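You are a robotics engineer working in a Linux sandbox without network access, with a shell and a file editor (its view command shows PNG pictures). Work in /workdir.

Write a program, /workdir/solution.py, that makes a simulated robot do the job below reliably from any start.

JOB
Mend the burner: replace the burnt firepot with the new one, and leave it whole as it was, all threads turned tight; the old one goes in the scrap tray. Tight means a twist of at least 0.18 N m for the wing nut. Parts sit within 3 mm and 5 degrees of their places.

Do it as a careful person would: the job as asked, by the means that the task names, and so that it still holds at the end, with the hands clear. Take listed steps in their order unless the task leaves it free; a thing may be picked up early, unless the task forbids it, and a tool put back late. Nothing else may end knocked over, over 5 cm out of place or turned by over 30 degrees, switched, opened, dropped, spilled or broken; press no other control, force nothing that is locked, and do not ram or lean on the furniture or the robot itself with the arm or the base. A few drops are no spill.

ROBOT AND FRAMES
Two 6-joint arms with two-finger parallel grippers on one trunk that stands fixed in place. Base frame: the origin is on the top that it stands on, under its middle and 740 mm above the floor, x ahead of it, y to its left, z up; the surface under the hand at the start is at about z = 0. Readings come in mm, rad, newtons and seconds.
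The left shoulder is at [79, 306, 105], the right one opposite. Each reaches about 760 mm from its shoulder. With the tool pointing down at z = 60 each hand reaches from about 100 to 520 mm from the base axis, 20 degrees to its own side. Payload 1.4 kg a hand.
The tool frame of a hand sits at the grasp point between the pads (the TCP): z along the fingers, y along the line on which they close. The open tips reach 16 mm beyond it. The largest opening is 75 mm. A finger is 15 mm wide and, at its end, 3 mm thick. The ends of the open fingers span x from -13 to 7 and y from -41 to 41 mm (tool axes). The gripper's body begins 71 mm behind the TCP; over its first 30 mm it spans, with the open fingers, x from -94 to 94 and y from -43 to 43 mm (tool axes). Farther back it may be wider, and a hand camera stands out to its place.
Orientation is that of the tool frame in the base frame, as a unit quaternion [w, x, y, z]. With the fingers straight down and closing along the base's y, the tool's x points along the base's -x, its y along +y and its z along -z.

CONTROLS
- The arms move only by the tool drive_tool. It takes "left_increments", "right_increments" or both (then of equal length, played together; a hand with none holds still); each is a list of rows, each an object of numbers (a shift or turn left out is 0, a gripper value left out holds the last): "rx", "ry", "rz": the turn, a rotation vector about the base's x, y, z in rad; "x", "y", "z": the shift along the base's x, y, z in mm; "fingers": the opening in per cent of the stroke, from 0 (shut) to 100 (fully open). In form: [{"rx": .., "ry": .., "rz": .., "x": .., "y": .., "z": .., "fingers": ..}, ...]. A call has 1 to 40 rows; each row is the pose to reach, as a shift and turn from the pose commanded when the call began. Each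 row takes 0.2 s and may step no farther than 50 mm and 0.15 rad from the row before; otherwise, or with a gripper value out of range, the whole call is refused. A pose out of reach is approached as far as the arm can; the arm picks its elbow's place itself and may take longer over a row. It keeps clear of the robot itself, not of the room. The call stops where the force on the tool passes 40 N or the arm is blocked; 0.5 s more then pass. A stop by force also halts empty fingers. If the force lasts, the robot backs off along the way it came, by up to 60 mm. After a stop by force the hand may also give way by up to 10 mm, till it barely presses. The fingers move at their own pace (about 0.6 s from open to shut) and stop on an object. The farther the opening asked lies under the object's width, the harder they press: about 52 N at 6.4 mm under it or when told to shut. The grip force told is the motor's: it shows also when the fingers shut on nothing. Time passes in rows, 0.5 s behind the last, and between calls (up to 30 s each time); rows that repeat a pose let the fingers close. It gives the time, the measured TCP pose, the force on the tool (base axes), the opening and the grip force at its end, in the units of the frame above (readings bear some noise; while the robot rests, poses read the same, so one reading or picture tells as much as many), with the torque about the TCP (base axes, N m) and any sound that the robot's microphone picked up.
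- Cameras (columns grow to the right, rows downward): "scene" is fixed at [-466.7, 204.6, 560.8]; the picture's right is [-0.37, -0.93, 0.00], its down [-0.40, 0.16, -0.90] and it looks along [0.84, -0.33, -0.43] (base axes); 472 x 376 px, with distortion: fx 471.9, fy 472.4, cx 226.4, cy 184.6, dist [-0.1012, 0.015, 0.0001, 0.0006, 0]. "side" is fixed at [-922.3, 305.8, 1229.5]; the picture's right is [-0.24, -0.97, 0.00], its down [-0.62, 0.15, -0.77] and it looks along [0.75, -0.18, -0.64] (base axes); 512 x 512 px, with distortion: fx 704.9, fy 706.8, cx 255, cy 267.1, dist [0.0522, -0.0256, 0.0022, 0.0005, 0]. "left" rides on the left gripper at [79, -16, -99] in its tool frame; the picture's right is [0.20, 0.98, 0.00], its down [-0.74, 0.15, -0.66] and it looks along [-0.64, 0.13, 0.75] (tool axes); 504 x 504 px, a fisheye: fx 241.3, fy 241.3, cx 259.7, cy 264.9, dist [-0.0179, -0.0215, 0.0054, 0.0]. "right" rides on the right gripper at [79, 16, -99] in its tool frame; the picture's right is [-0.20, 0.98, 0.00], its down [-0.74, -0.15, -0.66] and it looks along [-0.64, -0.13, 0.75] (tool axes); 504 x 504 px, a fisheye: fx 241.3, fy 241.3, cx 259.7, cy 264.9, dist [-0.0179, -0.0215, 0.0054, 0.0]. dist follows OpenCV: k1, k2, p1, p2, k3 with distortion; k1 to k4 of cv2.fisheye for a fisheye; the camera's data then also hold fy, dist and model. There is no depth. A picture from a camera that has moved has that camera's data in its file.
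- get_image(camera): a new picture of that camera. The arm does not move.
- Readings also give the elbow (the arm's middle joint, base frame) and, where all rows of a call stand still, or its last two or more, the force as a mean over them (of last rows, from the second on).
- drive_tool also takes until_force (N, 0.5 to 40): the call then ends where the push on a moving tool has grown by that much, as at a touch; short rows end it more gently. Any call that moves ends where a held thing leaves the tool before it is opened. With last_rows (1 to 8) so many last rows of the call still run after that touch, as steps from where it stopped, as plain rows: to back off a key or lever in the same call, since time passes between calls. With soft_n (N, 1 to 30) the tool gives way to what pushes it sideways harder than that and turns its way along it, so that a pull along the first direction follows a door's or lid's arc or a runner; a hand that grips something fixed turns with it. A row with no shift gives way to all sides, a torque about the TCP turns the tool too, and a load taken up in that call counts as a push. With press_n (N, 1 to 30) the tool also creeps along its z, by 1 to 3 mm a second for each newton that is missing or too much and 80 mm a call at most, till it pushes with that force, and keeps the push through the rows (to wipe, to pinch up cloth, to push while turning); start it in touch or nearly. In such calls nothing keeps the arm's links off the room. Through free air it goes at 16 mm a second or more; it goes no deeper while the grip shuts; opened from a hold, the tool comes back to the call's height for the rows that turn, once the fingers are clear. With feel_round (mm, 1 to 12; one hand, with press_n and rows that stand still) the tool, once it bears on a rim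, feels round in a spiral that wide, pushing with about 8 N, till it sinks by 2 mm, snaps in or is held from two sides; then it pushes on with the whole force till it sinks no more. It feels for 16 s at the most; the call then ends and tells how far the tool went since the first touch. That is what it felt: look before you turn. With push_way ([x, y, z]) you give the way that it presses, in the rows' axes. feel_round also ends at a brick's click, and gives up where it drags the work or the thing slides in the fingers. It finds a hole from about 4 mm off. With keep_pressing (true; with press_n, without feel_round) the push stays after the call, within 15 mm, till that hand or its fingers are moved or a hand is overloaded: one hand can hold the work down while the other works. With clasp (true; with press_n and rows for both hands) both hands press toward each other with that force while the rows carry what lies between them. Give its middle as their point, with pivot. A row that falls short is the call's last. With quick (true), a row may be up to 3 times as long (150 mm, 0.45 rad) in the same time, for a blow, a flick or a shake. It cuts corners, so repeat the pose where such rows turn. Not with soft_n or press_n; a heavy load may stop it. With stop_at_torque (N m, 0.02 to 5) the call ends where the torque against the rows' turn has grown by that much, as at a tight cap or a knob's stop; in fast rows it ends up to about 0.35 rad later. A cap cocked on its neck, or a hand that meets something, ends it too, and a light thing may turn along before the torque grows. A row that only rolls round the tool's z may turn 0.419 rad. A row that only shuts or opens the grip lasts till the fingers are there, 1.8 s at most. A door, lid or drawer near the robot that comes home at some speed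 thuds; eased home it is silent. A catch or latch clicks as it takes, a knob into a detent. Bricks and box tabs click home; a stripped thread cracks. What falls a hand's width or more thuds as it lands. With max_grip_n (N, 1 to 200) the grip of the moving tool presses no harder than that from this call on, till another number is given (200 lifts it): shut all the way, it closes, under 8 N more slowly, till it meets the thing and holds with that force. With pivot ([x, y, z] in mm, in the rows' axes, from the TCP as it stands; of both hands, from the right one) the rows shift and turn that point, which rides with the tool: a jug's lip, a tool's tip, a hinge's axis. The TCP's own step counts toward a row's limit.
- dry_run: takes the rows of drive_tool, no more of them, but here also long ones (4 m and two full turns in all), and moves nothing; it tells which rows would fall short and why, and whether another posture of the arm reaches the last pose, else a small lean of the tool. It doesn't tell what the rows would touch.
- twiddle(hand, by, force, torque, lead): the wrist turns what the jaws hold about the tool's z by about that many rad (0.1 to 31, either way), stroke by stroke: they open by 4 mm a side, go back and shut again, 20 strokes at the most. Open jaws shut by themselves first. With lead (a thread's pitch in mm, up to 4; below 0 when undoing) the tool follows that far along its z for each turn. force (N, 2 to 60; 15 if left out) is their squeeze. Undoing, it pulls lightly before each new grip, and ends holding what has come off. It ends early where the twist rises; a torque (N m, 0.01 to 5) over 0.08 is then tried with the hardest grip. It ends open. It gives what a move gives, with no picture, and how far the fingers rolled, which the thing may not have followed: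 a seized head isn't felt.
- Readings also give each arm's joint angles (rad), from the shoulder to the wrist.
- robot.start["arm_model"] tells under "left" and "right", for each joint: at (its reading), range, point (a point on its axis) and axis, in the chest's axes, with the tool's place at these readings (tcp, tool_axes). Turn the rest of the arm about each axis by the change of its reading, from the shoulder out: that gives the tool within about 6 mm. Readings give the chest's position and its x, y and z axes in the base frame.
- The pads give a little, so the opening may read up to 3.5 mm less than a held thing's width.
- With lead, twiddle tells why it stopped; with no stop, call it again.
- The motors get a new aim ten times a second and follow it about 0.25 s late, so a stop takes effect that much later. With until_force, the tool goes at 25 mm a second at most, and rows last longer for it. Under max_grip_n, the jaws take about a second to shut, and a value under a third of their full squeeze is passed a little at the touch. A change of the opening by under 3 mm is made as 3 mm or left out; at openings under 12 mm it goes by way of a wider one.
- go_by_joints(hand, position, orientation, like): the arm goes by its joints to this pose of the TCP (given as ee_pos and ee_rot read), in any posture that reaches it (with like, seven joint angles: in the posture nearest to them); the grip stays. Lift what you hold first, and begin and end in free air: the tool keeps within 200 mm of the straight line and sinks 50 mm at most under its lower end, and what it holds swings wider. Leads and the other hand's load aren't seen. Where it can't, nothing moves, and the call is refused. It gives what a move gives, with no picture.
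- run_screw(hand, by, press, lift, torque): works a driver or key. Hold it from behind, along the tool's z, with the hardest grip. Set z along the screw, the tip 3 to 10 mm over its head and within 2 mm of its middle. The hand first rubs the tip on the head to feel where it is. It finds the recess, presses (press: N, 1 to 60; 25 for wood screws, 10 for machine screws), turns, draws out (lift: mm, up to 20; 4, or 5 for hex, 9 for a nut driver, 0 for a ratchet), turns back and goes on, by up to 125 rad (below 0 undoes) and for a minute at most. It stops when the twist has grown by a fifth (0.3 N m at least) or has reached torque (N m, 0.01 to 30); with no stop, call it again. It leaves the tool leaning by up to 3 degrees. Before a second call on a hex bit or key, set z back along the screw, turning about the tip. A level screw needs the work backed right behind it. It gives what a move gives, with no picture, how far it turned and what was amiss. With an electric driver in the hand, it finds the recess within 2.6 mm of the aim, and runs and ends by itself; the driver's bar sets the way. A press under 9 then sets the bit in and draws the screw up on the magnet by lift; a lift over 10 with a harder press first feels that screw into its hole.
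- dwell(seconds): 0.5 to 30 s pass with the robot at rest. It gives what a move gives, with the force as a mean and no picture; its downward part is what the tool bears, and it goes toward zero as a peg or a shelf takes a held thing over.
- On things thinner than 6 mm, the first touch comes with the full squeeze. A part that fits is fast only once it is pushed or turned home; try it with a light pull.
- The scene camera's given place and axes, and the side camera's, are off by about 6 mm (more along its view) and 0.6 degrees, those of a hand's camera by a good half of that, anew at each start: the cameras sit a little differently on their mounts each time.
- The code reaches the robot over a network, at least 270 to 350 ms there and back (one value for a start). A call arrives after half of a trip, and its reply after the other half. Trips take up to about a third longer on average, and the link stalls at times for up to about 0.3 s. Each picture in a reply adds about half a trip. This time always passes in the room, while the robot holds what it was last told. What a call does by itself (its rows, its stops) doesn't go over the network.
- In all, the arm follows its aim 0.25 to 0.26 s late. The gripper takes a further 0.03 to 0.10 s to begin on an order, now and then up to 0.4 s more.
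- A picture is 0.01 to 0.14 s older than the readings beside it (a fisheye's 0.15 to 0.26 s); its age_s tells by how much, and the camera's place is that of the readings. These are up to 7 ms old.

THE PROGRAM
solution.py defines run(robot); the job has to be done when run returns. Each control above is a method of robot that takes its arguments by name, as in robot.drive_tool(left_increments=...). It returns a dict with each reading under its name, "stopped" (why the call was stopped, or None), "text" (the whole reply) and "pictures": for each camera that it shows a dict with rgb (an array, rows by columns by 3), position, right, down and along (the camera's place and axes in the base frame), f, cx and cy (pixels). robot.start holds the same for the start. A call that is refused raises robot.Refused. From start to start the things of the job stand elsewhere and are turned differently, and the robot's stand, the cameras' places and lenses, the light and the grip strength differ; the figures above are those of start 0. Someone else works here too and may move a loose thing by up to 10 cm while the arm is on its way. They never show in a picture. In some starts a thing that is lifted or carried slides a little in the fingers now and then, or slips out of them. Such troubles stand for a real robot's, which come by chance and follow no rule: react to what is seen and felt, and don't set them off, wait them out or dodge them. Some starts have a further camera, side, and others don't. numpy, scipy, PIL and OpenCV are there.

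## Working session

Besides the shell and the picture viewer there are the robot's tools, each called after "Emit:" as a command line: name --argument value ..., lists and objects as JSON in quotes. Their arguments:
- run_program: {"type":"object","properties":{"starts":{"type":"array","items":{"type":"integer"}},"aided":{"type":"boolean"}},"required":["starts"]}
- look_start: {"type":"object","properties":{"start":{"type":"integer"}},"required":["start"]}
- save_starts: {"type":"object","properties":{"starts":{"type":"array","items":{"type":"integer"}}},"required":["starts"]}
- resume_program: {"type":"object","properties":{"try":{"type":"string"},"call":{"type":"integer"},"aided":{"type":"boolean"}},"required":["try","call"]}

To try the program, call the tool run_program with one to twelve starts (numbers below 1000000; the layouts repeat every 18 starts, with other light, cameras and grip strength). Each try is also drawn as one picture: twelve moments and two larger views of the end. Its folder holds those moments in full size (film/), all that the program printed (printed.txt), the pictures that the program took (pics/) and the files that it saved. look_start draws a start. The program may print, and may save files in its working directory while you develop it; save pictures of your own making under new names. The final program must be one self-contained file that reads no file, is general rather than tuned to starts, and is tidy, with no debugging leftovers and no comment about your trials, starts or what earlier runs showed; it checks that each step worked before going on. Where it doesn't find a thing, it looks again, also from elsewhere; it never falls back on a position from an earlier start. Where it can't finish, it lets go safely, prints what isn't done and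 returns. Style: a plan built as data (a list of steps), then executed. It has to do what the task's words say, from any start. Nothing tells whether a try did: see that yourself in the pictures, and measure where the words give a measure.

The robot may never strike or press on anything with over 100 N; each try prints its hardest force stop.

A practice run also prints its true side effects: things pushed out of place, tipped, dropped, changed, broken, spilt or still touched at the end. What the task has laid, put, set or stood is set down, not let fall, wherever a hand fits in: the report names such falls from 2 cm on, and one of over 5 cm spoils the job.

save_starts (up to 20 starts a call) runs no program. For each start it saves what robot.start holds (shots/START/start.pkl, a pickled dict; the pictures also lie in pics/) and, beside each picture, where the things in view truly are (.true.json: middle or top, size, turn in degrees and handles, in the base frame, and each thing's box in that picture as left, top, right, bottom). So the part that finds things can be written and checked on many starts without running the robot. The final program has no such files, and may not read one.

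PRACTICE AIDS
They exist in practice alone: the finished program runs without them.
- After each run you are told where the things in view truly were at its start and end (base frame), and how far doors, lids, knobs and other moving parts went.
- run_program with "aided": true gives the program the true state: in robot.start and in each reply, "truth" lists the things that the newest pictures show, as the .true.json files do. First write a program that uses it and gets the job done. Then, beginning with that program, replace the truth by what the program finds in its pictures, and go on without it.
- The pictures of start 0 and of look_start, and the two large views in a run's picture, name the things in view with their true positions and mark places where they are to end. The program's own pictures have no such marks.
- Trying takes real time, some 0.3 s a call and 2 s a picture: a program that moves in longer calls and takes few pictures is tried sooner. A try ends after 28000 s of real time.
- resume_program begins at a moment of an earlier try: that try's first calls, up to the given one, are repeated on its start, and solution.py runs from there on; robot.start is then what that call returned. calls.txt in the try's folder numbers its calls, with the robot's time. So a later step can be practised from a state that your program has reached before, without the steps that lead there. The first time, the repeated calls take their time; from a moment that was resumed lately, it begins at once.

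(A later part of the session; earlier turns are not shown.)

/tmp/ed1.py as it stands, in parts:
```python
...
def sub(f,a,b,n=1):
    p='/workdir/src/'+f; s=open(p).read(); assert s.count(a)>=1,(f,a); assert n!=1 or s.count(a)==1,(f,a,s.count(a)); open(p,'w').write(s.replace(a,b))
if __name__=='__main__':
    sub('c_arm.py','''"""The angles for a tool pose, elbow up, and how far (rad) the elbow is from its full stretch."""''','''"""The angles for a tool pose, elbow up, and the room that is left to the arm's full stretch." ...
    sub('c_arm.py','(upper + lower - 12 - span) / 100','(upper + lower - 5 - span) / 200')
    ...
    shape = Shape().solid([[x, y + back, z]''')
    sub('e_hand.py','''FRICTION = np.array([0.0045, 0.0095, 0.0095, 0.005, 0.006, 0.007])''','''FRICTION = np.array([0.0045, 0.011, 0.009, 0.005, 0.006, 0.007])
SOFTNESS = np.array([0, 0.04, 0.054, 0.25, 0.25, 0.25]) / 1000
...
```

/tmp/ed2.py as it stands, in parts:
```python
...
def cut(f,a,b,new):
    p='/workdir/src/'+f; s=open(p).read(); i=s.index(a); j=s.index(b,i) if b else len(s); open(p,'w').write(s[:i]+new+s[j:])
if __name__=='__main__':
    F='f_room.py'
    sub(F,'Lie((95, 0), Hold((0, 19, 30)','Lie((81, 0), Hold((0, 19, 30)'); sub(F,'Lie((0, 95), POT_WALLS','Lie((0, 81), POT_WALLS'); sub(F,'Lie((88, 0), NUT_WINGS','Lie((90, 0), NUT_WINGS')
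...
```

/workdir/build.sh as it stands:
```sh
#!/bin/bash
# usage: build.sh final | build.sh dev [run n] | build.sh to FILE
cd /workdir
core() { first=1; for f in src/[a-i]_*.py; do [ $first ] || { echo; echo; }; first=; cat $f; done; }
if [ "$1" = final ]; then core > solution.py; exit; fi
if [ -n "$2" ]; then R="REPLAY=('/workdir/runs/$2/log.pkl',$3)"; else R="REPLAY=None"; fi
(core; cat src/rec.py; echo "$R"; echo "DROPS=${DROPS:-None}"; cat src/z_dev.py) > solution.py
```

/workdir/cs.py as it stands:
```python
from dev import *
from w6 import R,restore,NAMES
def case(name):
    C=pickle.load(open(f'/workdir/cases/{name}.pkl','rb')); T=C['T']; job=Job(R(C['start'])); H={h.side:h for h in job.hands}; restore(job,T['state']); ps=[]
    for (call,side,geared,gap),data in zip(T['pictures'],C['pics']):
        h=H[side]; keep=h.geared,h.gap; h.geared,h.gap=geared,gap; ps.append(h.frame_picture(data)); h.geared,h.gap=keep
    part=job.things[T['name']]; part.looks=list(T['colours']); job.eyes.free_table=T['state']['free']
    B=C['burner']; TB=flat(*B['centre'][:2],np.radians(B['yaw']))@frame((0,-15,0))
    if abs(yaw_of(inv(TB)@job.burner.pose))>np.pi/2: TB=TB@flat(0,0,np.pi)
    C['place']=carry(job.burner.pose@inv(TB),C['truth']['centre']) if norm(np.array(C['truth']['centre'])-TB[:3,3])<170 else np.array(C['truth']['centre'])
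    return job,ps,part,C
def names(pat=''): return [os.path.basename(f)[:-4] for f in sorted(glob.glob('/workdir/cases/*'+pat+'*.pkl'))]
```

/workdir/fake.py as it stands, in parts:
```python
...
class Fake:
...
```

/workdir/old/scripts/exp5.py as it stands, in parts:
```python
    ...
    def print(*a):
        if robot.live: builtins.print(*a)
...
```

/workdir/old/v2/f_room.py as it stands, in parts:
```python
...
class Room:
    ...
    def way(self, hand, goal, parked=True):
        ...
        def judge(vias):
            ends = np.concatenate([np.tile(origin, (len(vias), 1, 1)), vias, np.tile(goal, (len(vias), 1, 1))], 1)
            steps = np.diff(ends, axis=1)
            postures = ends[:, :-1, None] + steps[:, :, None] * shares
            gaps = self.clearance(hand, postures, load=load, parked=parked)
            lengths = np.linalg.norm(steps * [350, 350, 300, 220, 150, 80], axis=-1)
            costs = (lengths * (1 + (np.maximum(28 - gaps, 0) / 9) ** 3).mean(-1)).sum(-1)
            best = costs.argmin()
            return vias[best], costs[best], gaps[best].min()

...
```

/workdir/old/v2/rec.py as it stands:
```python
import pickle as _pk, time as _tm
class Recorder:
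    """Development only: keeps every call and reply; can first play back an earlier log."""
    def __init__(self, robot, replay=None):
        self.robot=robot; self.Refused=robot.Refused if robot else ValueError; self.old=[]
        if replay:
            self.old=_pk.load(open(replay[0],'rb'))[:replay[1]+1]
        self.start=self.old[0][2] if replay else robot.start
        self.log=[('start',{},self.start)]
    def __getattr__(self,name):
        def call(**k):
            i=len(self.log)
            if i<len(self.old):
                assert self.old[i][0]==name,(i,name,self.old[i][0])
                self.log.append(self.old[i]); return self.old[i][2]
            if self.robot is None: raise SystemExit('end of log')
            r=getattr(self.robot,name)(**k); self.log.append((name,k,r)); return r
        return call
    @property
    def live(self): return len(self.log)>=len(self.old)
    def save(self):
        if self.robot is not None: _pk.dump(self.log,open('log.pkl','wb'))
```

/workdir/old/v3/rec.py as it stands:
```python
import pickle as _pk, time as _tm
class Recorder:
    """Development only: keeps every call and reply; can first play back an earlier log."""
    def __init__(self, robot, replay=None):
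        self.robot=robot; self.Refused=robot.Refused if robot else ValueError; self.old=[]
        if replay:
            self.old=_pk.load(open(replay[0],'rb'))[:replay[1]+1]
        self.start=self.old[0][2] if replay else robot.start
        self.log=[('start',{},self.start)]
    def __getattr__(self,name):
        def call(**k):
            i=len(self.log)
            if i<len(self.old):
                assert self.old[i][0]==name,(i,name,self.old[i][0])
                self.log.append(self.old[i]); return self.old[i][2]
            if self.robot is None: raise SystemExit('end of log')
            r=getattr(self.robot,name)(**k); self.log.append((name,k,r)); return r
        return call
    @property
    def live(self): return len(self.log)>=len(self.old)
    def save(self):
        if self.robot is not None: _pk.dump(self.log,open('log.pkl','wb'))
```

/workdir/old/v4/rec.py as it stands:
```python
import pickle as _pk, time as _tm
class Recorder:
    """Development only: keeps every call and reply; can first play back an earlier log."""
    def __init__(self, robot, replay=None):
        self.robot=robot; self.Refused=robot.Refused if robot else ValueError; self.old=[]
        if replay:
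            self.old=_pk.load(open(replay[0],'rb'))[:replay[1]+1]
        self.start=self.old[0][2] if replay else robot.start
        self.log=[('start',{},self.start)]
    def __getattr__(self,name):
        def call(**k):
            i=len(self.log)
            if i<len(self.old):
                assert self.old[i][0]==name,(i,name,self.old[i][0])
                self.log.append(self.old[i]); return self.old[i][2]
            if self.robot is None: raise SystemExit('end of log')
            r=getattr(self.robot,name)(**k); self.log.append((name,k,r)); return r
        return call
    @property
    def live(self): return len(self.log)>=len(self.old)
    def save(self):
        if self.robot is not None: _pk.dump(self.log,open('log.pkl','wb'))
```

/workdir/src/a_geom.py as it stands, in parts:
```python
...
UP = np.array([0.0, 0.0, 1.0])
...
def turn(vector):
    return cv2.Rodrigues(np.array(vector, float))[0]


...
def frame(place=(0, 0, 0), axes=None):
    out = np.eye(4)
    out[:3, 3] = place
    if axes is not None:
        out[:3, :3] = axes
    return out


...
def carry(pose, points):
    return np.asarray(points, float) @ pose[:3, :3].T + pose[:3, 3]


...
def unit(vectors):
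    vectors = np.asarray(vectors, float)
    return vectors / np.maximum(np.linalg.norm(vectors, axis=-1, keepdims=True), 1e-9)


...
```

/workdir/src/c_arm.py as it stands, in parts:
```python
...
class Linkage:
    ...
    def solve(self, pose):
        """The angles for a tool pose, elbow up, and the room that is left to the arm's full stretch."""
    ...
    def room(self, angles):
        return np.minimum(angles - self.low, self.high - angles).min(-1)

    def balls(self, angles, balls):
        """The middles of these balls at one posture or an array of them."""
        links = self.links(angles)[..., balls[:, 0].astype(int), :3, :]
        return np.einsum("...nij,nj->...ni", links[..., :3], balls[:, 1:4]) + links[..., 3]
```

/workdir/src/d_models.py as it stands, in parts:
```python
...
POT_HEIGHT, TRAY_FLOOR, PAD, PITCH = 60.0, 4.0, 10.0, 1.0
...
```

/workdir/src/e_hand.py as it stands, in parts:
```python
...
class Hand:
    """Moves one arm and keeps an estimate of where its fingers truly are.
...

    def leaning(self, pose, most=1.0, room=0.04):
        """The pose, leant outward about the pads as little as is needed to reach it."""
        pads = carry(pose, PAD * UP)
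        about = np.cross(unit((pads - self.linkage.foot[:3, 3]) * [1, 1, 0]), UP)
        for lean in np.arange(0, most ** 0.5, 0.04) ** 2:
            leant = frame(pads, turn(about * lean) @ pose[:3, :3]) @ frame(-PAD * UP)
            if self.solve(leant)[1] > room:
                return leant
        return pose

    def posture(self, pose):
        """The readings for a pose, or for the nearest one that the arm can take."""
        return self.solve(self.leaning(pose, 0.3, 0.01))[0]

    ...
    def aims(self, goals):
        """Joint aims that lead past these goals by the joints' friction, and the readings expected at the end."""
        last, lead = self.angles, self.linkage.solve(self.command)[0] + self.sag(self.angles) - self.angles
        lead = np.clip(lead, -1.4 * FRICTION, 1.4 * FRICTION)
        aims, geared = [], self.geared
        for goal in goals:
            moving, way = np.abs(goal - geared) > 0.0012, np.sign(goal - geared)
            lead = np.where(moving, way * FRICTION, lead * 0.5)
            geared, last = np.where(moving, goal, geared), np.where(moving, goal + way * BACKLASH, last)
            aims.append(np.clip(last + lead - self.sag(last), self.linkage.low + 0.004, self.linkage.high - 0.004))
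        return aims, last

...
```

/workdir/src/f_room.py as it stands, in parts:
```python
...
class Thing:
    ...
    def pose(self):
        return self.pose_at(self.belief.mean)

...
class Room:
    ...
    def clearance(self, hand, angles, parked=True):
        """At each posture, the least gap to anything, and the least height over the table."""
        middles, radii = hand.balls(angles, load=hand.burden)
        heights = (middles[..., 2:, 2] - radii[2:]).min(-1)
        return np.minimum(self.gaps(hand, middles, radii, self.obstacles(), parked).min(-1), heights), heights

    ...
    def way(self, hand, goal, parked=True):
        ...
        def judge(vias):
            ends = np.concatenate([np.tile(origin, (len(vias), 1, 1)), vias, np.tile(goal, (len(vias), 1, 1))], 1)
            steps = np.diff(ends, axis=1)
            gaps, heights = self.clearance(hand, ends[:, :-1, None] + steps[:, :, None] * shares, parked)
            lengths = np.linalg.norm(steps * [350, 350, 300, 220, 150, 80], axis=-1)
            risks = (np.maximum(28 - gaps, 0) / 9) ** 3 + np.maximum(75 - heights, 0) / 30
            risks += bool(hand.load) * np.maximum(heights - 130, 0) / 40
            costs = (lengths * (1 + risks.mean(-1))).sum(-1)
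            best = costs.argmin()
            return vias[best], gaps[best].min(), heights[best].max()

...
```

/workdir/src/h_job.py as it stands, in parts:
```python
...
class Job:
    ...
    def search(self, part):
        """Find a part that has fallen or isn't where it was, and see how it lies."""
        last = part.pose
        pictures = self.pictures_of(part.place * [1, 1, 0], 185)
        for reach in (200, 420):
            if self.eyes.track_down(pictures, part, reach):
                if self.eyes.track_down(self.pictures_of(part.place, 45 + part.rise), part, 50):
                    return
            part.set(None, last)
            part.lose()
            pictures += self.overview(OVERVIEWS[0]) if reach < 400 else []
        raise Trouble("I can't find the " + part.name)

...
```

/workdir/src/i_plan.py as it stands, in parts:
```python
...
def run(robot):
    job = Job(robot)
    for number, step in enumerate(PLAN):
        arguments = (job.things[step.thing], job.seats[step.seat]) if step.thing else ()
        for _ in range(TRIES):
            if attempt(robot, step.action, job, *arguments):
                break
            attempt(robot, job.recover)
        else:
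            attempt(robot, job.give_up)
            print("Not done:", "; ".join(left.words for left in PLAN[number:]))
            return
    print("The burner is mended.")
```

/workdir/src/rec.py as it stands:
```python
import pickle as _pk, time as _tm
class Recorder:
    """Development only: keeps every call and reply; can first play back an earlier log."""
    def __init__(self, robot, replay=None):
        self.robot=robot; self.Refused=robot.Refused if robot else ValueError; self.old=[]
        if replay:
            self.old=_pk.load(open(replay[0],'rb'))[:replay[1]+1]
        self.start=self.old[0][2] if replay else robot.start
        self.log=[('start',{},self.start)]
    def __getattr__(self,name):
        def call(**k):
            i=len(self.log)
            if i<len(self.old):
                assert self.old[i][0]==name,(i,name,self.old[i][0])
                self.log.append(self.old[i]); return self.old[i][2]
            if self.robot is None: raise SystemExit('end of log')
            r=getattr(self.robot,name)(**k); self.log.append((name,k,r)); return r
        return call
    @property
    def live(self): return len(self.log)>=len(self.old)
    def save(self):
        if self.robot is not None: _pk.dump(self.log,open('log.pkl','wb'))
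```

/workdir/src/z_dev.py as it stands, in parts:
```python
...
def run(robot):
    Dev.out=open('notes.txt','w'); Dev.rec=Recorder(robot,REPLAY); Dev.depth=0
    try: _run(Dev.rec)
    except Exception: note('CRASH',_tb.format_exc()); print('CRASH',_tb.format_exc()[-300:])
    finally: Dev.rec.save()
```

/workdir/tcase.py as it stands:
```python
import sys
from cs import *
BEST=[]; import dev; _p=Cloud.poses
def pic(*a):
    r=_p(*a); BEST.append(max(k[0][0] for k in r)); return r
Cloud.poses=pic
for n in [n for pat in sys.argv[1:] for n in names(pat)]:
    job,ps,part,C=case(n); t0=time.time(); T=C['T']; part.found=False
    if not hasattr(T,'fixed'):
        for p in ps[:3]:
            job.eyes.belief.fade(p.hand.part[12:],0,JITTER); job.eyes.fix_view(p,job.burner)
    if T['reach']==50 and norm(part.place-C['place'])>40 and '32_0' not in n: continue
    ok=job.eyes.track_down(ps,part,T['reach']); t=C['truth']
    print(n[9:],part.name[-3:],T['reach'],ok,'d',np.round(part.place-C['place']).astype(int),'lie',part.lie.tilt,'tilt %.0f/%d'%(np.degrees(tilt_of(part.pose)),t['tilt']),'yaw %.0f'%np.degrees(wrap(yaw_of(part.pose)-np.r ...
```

```bash
cd /workdir && sed -i 's/45 + part.rise), part, 50):/45 + part.rise), part, 70):/' src/h_job.py && sed -i "s/ok=job.eyes.track_down(ps,part,T\['reach'\])/ok=job.eyes.track_down(ps,part,max(T['reach'],70))/" tcase.py && ls cases | cut -d_ -f1,2 | uniq -c | tr '\n' ' '; (./py tcase.py 013_ 012_ 011_ 010_ 009_ > /tmp/o1 & ./py tcase.py 014_start50 014_start40 014_start2_ 014_start11 014_start38 014_start49 > /tmp/o2; wait; cat /tmp/o1 /tmp/o2 | awk '{printf "%s | ", $0; if (NR%2==0) print ""}' | sed 's/ True//g; s/lie //g; s/tilt //g; s/  */ /g')
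```

```text
      2 013_start19       2 013_start22       2 013_start25      12 013_start26       6 013_start28       3 013_start30       4 013_start31       4 013_start32       6 013_start33       4 013_start34       4 014_start11       6 014_start2       2 014_start38       8 014_start40       3 014_start42      22 014_start43       4 014_start46      12 014_start49      14 014_start50 19_00 nut 200 d [-1 1 0] (0, 0) 2/0 yaw 0 best 0.44 | 19_01 nut 50 d [-1 2 -1] (0, 0) 1/0 yaw -1 best 0.49 | 
22_00 nut 200 d [ 8 17 14] (90, 0) 85/116 yaw 14 best 0.20 | 22_01 nut 50 d [ 9 8 -5] (90, 0) 90/116 yaw 51 best 0.19 | 
25_00 nut 200 d [8 1 0] (90, 0) 90/90 yaw -3 best 0.49 | 25_01 nut 50 d [ 9 -6 0] (90, 0) 90/90 yaw -3 best 0.37 | 
26_00 nut 200 d [ 0 -1 0] (0, 0) 1/0 yaw -2 best 0.44 | 26_01 nut 50 d [ 0 -1 0] (0, 0) 1/0 yaw -3 best 0.47 | 
26_02 pot 200 d [ 11 -19 0] (81, 0) 81/81 yaw -4 best 0.58 | 26_03 pot 50 d [ 10 -18 0] (81, 0) 81/81 yaw -3 best 0.58 | 
26_04 pot 200 d [ -7 -33 0] (81, 0) 81/81 yaw -3 best 0.60 | 26_05 pot 50 d [ -7 -31 0] (81, 0) 81/81 yaw -3 best 0.60 | 
26_06 pot 200 d [ -6 -31 0] (81, 0) 81/81 yaw -3 best 0.60 | 26_07 pot 50 d [ -5 -30 0] (81, 0) 81/81 yaw -3 best 0.59 | 
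26_08 pot 200 d [ -5 -36 0] (81, 0) 81/81 yaw -5 best 0.60 | 26_09 pot 50 d [ -4 -36 0] (81, 0) 81/81 yaw -4 best 0.59 | 
26_10 pot 200 d [ 0 -37 0] (81, 0) 81/81 yaw -3 best 0.59 | 26_11 pot 50 d [ 0 -36 0] (81, 0) 81/81 yaw -3 best 0.58 | 
28_00 bar 200 d [-1 -1 -1] (0, 0) 0/0 yaw -2 best 0.22 | 28_01 bar 50 d [-1 -1 0] (0, 0) 0/0 yaw -2 best 0.20 | 
28_02 pot 200 d [2 0 0] (0, 0) 20/19 yaw -2 best 0.24 | 28_03 pot 50 d [ 2 0 -1] (0, 0) 19/19 yaw -2 best 0.24 | 
28_04 pot 200 d [ 7 -20 0] (0, 0) 0/0 yaw -2 best 0.23 | 28_05 pot 50 d [ 5 -18 0] (0, 0) 0/0 yaw -2 best 0.15 | 
30_00 nut 200 d [0 0 1] (0, 0) 1/0 yaw -1 best 0.44 | 30_02 nut 420 d [0 0 1] (0, 0) 2/0 yaw -1 best 0.23 | 
31_00 nut 200 d [ 1 0 -3] (0, 0) 0/0 yaw -3 best 0.51 | 31_01 nut 50 d [ 2 -1 -3] (0, 0) 0/0 yaw -3 best 0.55 | 
31_02 bar 200 d [ 1 1 -2] (0, 0) 0/0 yaw -3 best 0.51 | 31_03 bar 50 d [ 0 2 -2] (0, 0) 0/0 yaw -3 best 0.59 | 
32_00 nut 200 d [106 70 0] (180, 0) 180/0 yaw -9 best 0.46 | 32_01 nut 50 d [107 73 0] (180, 0) 180/0 yaw -8 best 0.46 | 
32_02 nut 200 d [-1 -1 -4] (90, 0) 90/90 yaw 1 best 0.46 | 32_03 nut 50 d [-1 3 -4] (90, 0) 90/90 yaw -1 best 0.37 | 
33_00 nut 200 d [1 0 0] (0, 0) 0/0 yaw 0 best 0.53 | 33_01 nut 50 d [1 0 0] (0, 0) 0/0 yaw -0 best 0.51 | 
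33_02 nut 200 d [13 -6 0] (0, 0) 0/0 yaw -1 best 0.55 | 33_03 nut 50 d [12 -6 0] (0, 0) 0/0 yaw -1 best 0.52 | 
33_04 bar 200 d [ 0 -1 0] (0, 0) 0/0 yaw -1 best 0.37 | 33_05 bar 50 d [0 1 0] (0, 0) 0/0 yaw -1 best 0.29 | 
34_00 nut 200 d [-1 0 1] (0, 0) 1/0 yaw -2 best 0.44 | 34_01 nut 50 d [-1 0 0] (0, 0) 1/0 yaw -2 best 0.45 | 
34_02 nut 200 d [-1 -1 -1] (0, 0) 0/0 yaw -3 best 0.38 | 34_03 nut 50 d [-1 -1 -1] (0, 0) 0/0 yaw -5 best 0.43 | 
50_00 bar 200 d [0 0 1] (0, 0) 0/0 yaw -0 best 0.26 | 50_01 bar 50 d [ 0 -1 0] (0, 0) 0/0 yaw -0 best 0.20 | 
50_02 pot 200 d [ 8 -1 0] (0, 0) 0/0 yaw -0 best 0.55 | 50_03 pot 50 d [8 0 0] (0, 0) 0/0 yaw -0 best 0.52 | 
50_04 bar 200 d [ 6 -4 0] (0, 0) 0/0 yaw 0 best 0.60 | 50_05 bar 50 d [ 6 -4 0] (0, 0) 0/0 yaw 0 best 0.53 | 
50_06 nut 200 d [ 8 -1 0] (90, 0) 90/90 yaw -0 best 0.50 | 50_07 nut 50 d [ 7 -2 0] (90, 0) 90/90 yaw -2 best 0.47 | 
50_08 nut 200 d [-3 -2 -1] (90, 0) 90/90 yaw -2 best 0.55 | 50_09 nut 50 d [-2 -2 -2] (90, 0) 90/90 yaw 0 best 0.49 | 
50_10 nut 200 d [ 9 -2 0] (90, 0) 90/90 yaw 1 best 0.50 | 50_11 nut 50 d [ 9 -2 0] (90, 0) 90/90 yaw -1 best 0.49 | 
50_12 nut 200 d [ 9 -2 0] (0, 0) 0/0 yaw -1 best 0.54 | 50_13 nut 50 d [ 9 -2 0] (0, 0) 0/0 yaw -1 best 0.51 | 
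40_00 pot 200 d [-1 1 1] (0, 0) 1/0 yaw -1 best 0.27 | 40_01 pot 50 d [-1 1 1] (0, 0) 0/0 yaw -1 best 0.25 | 
40_02 bar 200 d [ 1 -1 1] (0, 0) 0/0 yaw -1 best 0.54 | 40_03 bar 50 d [1 0 1] (0, 0) 0/0 yaw -1 best 0.53 | 
40_04 nut 200 d [-6 2 0] (0, 0) 0/0 yaw 1 best 0.54 | 40_05 nut 50 d [-6 3 0] (0, 0) 0/0 yaw 0 best 0.52 | 
40_06 nut 200 d [-1 0 -2] (0, 0) 0/0 yaw -1 best 0.53 | 40_07 nut 50 d [-2 -1 -2] (0, 0) 0/0 yaw -1 best 0.49 | 
2_00 pot 200 d [4 5 0] (81, 0) 81/81 yaw 1 best 0.35 | 2_01 pot 50 d [3 4 0] (81, 0) 81/81 yaw 1 best 0.41 | 
2_02 pot 200 d [6 6 0] (0, 0) 0/0 yaw 0 best 0.59 | 2_03 pot 50 d [5 6 0] (0, 0) 0/0 yaw 0 best 0.60 | 
2_04 bar 200 d [2 5 0] (0, 0) 0/0 yaw 0 best 0.60 | 2_05 bar 50 d [2 6 0] (0, 0) 0/0 yaw 1 best 0.56 | 
11_00 bar 200 d [ 0 -1 -1] (0, 0) 0/0 yaw -0 best 0.58 | 11_01 bar 50 d [ 0 0 -1] (0, 0) 0/0 yaw -0 best 0.53 | 
11_08 bar 200 d [ 0 0 -4] (0, 0) 0/0 yaw -0 best 0.58 | 11_09 bar 50 d [ 0 1 -4] (0, 0) 0/0 yaw -0 best 0.53 | 
38_00 nut 200 d [-1 1 -1] (116, 0) 116/115 yaw 2 best 0.42 | 38_01 nut 50 d [ 0 1 -1] (116, 0) 116/115 yaw 1 best 0.50 | 
49_00 bar 200 d [ 1 1 -1] (0, 0) 0/0 yaw -2 best 0.20 | 49_02 bar 200 d [ 1 1 -1] (180, 0) 180/180 yaw -1 best 0.54 | 
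49_03 bar 50 d [ 3 1 -1] (180, 0) 180/180 yaw -1 best 0.55 | 49_04 bar 200 d [-21 -7 0] (97, 0) 97/98 yaw -2 best 0.50 | 
49_05 bar 50 d [-22 -8 0] (97, 0) 97/98 yaw -2 best 0.38 | 49_06 bar 200 d [-21 -7 0] (0, 0) 0/0 yaw -2 best 0.60 | 
49_07 bar 50 d [-22 -7 0] (0, 0) 0/0 yaw -2 best 0.56 | 49_08 pot 200 d [1 0 1] (0, 0) 34/34 yaw -2 best 0.22 | 
49_09 pot 50 d [1 1 0] (0, 0) 31/34 yaw -4 best 0.18 | 49_10 bar 200 d [-18 -5 0] (0, 0) 0/0 yaw -2 best 0.60 | 
49_11 bar 50 d [-19 -6 0] (0, 0) 0/0 yaw -2 best 0.56 | 
```

```bash
cd /workdir && ./build.sh dev && ls shots | tr '\n' ' '; (./py fake.py 2 3 4 5 6 7 8 > /tmp/o1 2>&1 & ./py fake.py 9 10 11 12 13 14 15 16 > /tmp/o2 2>&1; wait; cat /tmp/o1 /tmp/o2 | tr -d "'" | sed 's/The burner is mended./ok/' | paste - -)
```

```text
0 1 10 11 12 13 14 15 16 2 3 4 5 6 7 8 9 2 ok	  cpu 36 t 680 calls 323 leaf {} [r0, r0, r0, r0, r55, r0, r0, r0, r0]
3 ok	  cpu 33 t 662 calls 309 leaf {wake: 0} [l0, r0, r0, r0, r0, r0, r4, r0]
4 ok	  cpu 38 t 691 calls 311 leaf {wake: 16, lay_aside: 26, discard: 26, fit_in: 23} [l0, l0, l0, l55, l0, l0, l0, l0]
5 ok	  cpu 27 t 640 calls 300 leaf {wake: 11} [r0, r4, r0, r0, r0, r0, r0, r4]
6 ok	  cpu 27 t 653 calls 306 leaf {wake: -2} [r0, r0, r0, r42, r16, r0, r0, r0]
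7 ok	  cpu 27 t 650 calls 301 leaf {wake: 27} [l0, l0, l0, r16, r8, l0, l0, l0]
8 ok	  cpu 28 t 662 calls 310 leaf {wake: 10, fit_in: 27} [l0, r0, r0, r8, l8, r0, l0, r0]
9 ok	  cpu 35 t 653 calls 306 leaf {} [r0, r0, r0, r0, r8, r0, r0, r0]
10 Trouble: the left arm was blocked	ok
  cpu 35 t 669 calls 309 leaf {} [l0, l0, l0, r55, l0, l0, l0, l0]	11 ok
  cpu 38 t 693 calls 311 leaf {wake: 18, discard: 29} [l8, l0, l0, l42, r8, l0, l8, l0]	12 ok
  cpu 28 t 646 calls 303 leaf {} [r0, r0, r0, r24, r0, r0, r0, r0]	13 ok
  cpu 35 t 676 calls 308 leaf {} [l0, l4, l0, r42, r0, l0, l0, r0]	14 ok
  cpu 30 t 664 calls 306 leaf {wake: 19} [l0, r0, r0, r8, r0, r0, l0, r0]	15 ok
  cpu 28 t 663 calls 304 leaf {wake: 0} [l0, l0, l0, r0, r0, l0, l0, l0]	16 ok
  cpu 21 t 643 calls 303 leaf {} [r0, r0, r0, r0, r0, r0, r0, r0]	
```

```bash
cd /workdir && grep -n -B8 -A4 '!!' /tmp/fake/10/notes.txt | cut -c1-160 | head -40; grep -c 'out of reach' /tmp/fake/*/notes.txt | tr '\n' ' '
```

```text
137-132 313 discard old pot
138-132 313  fetch old pot
139-132 313   ways l2.8/50 l2.8/50 r2.9/33 
140-132 313   take old pot
141-132 313    ways l0.0/0 l0.0/0 l0.5/8 
142-132 313    pick old pot
143-132 313     come_to left burner 73 75
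144-133 315      way left vias 0 gap 31 
145:134 318      !! Trouble('the left arm was blocked')
146-134 318 recover
147-136 320 discard old pot
148-136 320  fetch old pot
149-136 320   ways l2.8/50 l2.8/50 r2.9/33 
/tmp/fake/0/notes.txt:0 /tmp/fake/1/notes.txt:0 /tmp/fake/10/notes.txt:0 /tmp/fake/11/notes.txt:0 /tmp/fake/12/notes.txt:0 /tmp/fake/13/notes.txt:0 /tmp/fake/14/notes.txt:0 /tmp/fake/15/notes.txt:0 /tmp/fake/16/notes.txt:0 /tmp/fake/2/notes.txt:0 /tmp/fake/3/notes.txt:0 /tmp/fake/4/notes.txt:21 /tmp/fake/5/notes.txt:0 /tmp/fake/6/notes.txt:0 /tmp/fake/7/notes.txt:0 /tmp/fake/8/notes.txt:0 /tmp/fake/9/notes.txt:0 /tmp/fake/r1/notes.txt:0 /tmp/fake/r2/notes.txt:0 /tmp/fake/start3/notes.txt:0 
```

```bash
cd /workdir && grep -B3 'out of reach' /tmp/fake/4/notes.txt | cut -c1-140 | head -30; cat > /tmp/f.py <<'EOF'
import sys,os
sys.argv=['x']
exec(open('/workdir/fake.py').read().split("if __name__")[0])
np.set_printoptions(precision=3,suppress=True,linewidth=150)
old=Hand.drive
def drive(self,goals,*a,**k):
    q0=self.angles; aims,exp=self.aims(goals); r=old(self,goals,*a,**k)
    if r=='blocked': print(q0,goals[-1],aims[-1],exp,self.angles,self.servo.mean,self.linkage.low,self.linkage.high,sep='\n'); sys.exit()
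    return r
Hand.drive=drive
os.chdir('/tmp/fake/10'); run(Fake(10))
EOF
./py /tmp/f.py
```

```text
126 301   free_spot [170.0 525.0 0.0 90.0 0.0] 
126 301   set_down bar
126 301    way left vias 2 gap 8 cpu3.5
126 301    out of reach left -2.103370547765376 0.4338780682000231
126 301    out of reach left -2.1361962301153525 0.41286562625137946
126 301    out of reach left -2.1689105710694516 0.39242350522950203
126 301    out of reach left -2.190111624510947 0.3794443923611922
126 301    out of reach left -2.196785178808022 0.37353693518189346
126 301    out of reach left -2.1703025319454587 0.38759658374080375
--
194 414     taken left gap 25.5 lean 0 
197 418  come_to left burner 63.00
197 418   way left vias 2 gap 13 cpu3.6
197 418   out of reach left -1.440862248164752 0.6645485989974782
197 418   out of reach left -1.4293181658706098 0.6656411841954909
197 418   out of reach left -1.4238336458364098 0.6661342881543405
197 418   out of reach left -1.4464779471551286 0.6559439867946324
197 418   out of reach left -1.4603894730311855 0.6455834688409925
197 418   out of reach left -1.4789676038951882 0.6318609190570803
197 418   out of reach left -1.49758368492773 0.6182429231406127
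197 418   out of reach left -1.516242136400108 0.6047295511125532
197 418   out of reach left -1.5349470406568624 0.5913209475899717
197 418   out of reach left -1.5537021199578442 0.5780173486403399
197 418   out of reach left -1.5725107359175206 0.5648191052413091
197 418   out of reach left -1.591375947029665 0.5517267279372249
197 418   out of reach left -1.6103007739818695 0.5387410141964876
197 418   out of reach left -1.6292895972302264 0.5258636410697974
197 418   out of reach left -1.6483652947904304 0.5131042765583552
[ 0.615  0.564 -0.286 -0.283 -0.001  1.483]
[-0.299 -0.18   0.407  0.027  0.694  1.964]
[-0.306 -0.191  0.417 -0.039  0.701  1.972]
[-0.302 -0.18   0.408  0.028  0.695  1.965]
[-0.302 -0.18   0.408 -0.044  0.695  1.965]
[ 0.    -0.     0.    -0.    -0.    -0.    -0.004 -0.002 -0.002 -0.     0.    -0.     1.006]
[-3.019 -1.536 -1.536 -3.107 -1.536 -2.059]
[ 2.583  2.059  1.484 -0.035  1.536  2.059]
```

```bash
cd /workdir && cat > /tmp/e.py <<'EOF'
import sys; sys.path.insert(0,'/tmp')
from ed1 import sub
from ed2 import cut
cut('e_hand.py','    def leaning(self','    def posture(self','''    def leaning(self, pose, most=1.0, room=0.04):
        """The pose, leant outward about the pads as little as gives the joints this room, or else the most room."""
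        pads, tried = carry(pose, PAD * UP), []
        about = np.cross(unit((pads - self.linkage.foot[:3, 3]) * [1, 1, 0]), UP)
        for lean in np.arange(0, most ** 0.5, 0.04) ** 2:
            leant = frame(pads, turn(about * lean) @ pose[:3, :3]) @ frame(-PAD * UP)
            left = self.solve(leant)[1]
            if left > room:
                return leant
            tried.append((min(left, 0.01) - 0.1 * lean, leant))
        return max(tried, key=first)[1]

''')
sub('e_hand.py','''        for goal in goals:
            moving''','''        for goal in np.clip(goals, self.linkage.low, self.linkage.high):
            moving''')
sub('c_arm.py','''    def balls(self, angles, balls):''','''    def outreach(self, angles):
        """How far the wrist is in front of the arm's foot."""
        links = self.links(angles)
        return ((links[..., 4, :3, 3] - links[..., 0, :3, 3]) * links[..., 0, :3, 0]).sum(-1)

    def balls(self, angles, balls):''')
sub('f_room.py','''            gaps, heights = self.clearance(hand, ends[:, :-1, None] + steps[:, :, None] * shares, parked)
''','''            postures = ends[:, :-1, None] + steps[:, :, None] * shares
            gaps, heights = self.clearance(hand, postures, parked)
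''')
sub('f_room.py','''            risks += bool(hand.load) * np.maximum(heights - 130, 0) / 40
''','''            risks += bool(hand.load) * np.maximum(heights - 130, 0) / 40
            risks += np.maximum(80 - hand.linkage.outreach(postures), 0)
''')
EOF
./py /tmp/e.py && ./build.sh dev && (./py fake.py 4 > /tmp/o1 2>&1 & ./py fake.py 10 > /tmp/o2 2>&1; wait; cat /tmp/o1 /tmp/o2); grep -h ' way ' /tmp/fake/4/notes.txt | grep -v 'gap [2-9][0-9]\|gap [0-9][0-9][0-9]' | cut -c1-80; grep -c 'out of' /tmp/fake/4/notes.txt
```

```text
4 The burner is mended.
  cpu 30 t 695 calls 311 leaf {'wake': 16, 'lay_aside': 26, 'discard': 26, 'fit_in': 26} ['l0', 'l0', 'l0', 'l55', 'l0', 'l0', 'l0', 'l0']
10 The burner is mended.
  cpu 25 t 655 calls 304 leaf {} ['l0', 'l0', 'l0', 'l42', 'l0', 'l0', 'l0', 'l0']
126 301    way left vias 2 gap 10 cpu2.9
137 326      way left vias 2 gap 12 
149 347    way left vias 2 gap 14 
171 380   way left vias 2 gap 17 
185 398      way left vias 2 gap 9 
197 419   way left vias 2 gap 15 cpu2.9
0
```

```bash
cd /workdir && mkdir -p old/v5 && cp src/* old/v5/ && DROPS="{('first nut',True):.3,('second nut',True):.35,('bar',True):.6,('old pot',True):.4,('new pot',False):.35,('bar',False):.4,('first nut',False):.35,('second nut',False):.3}" ./build.sh dev
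```

```text
(no output)
```

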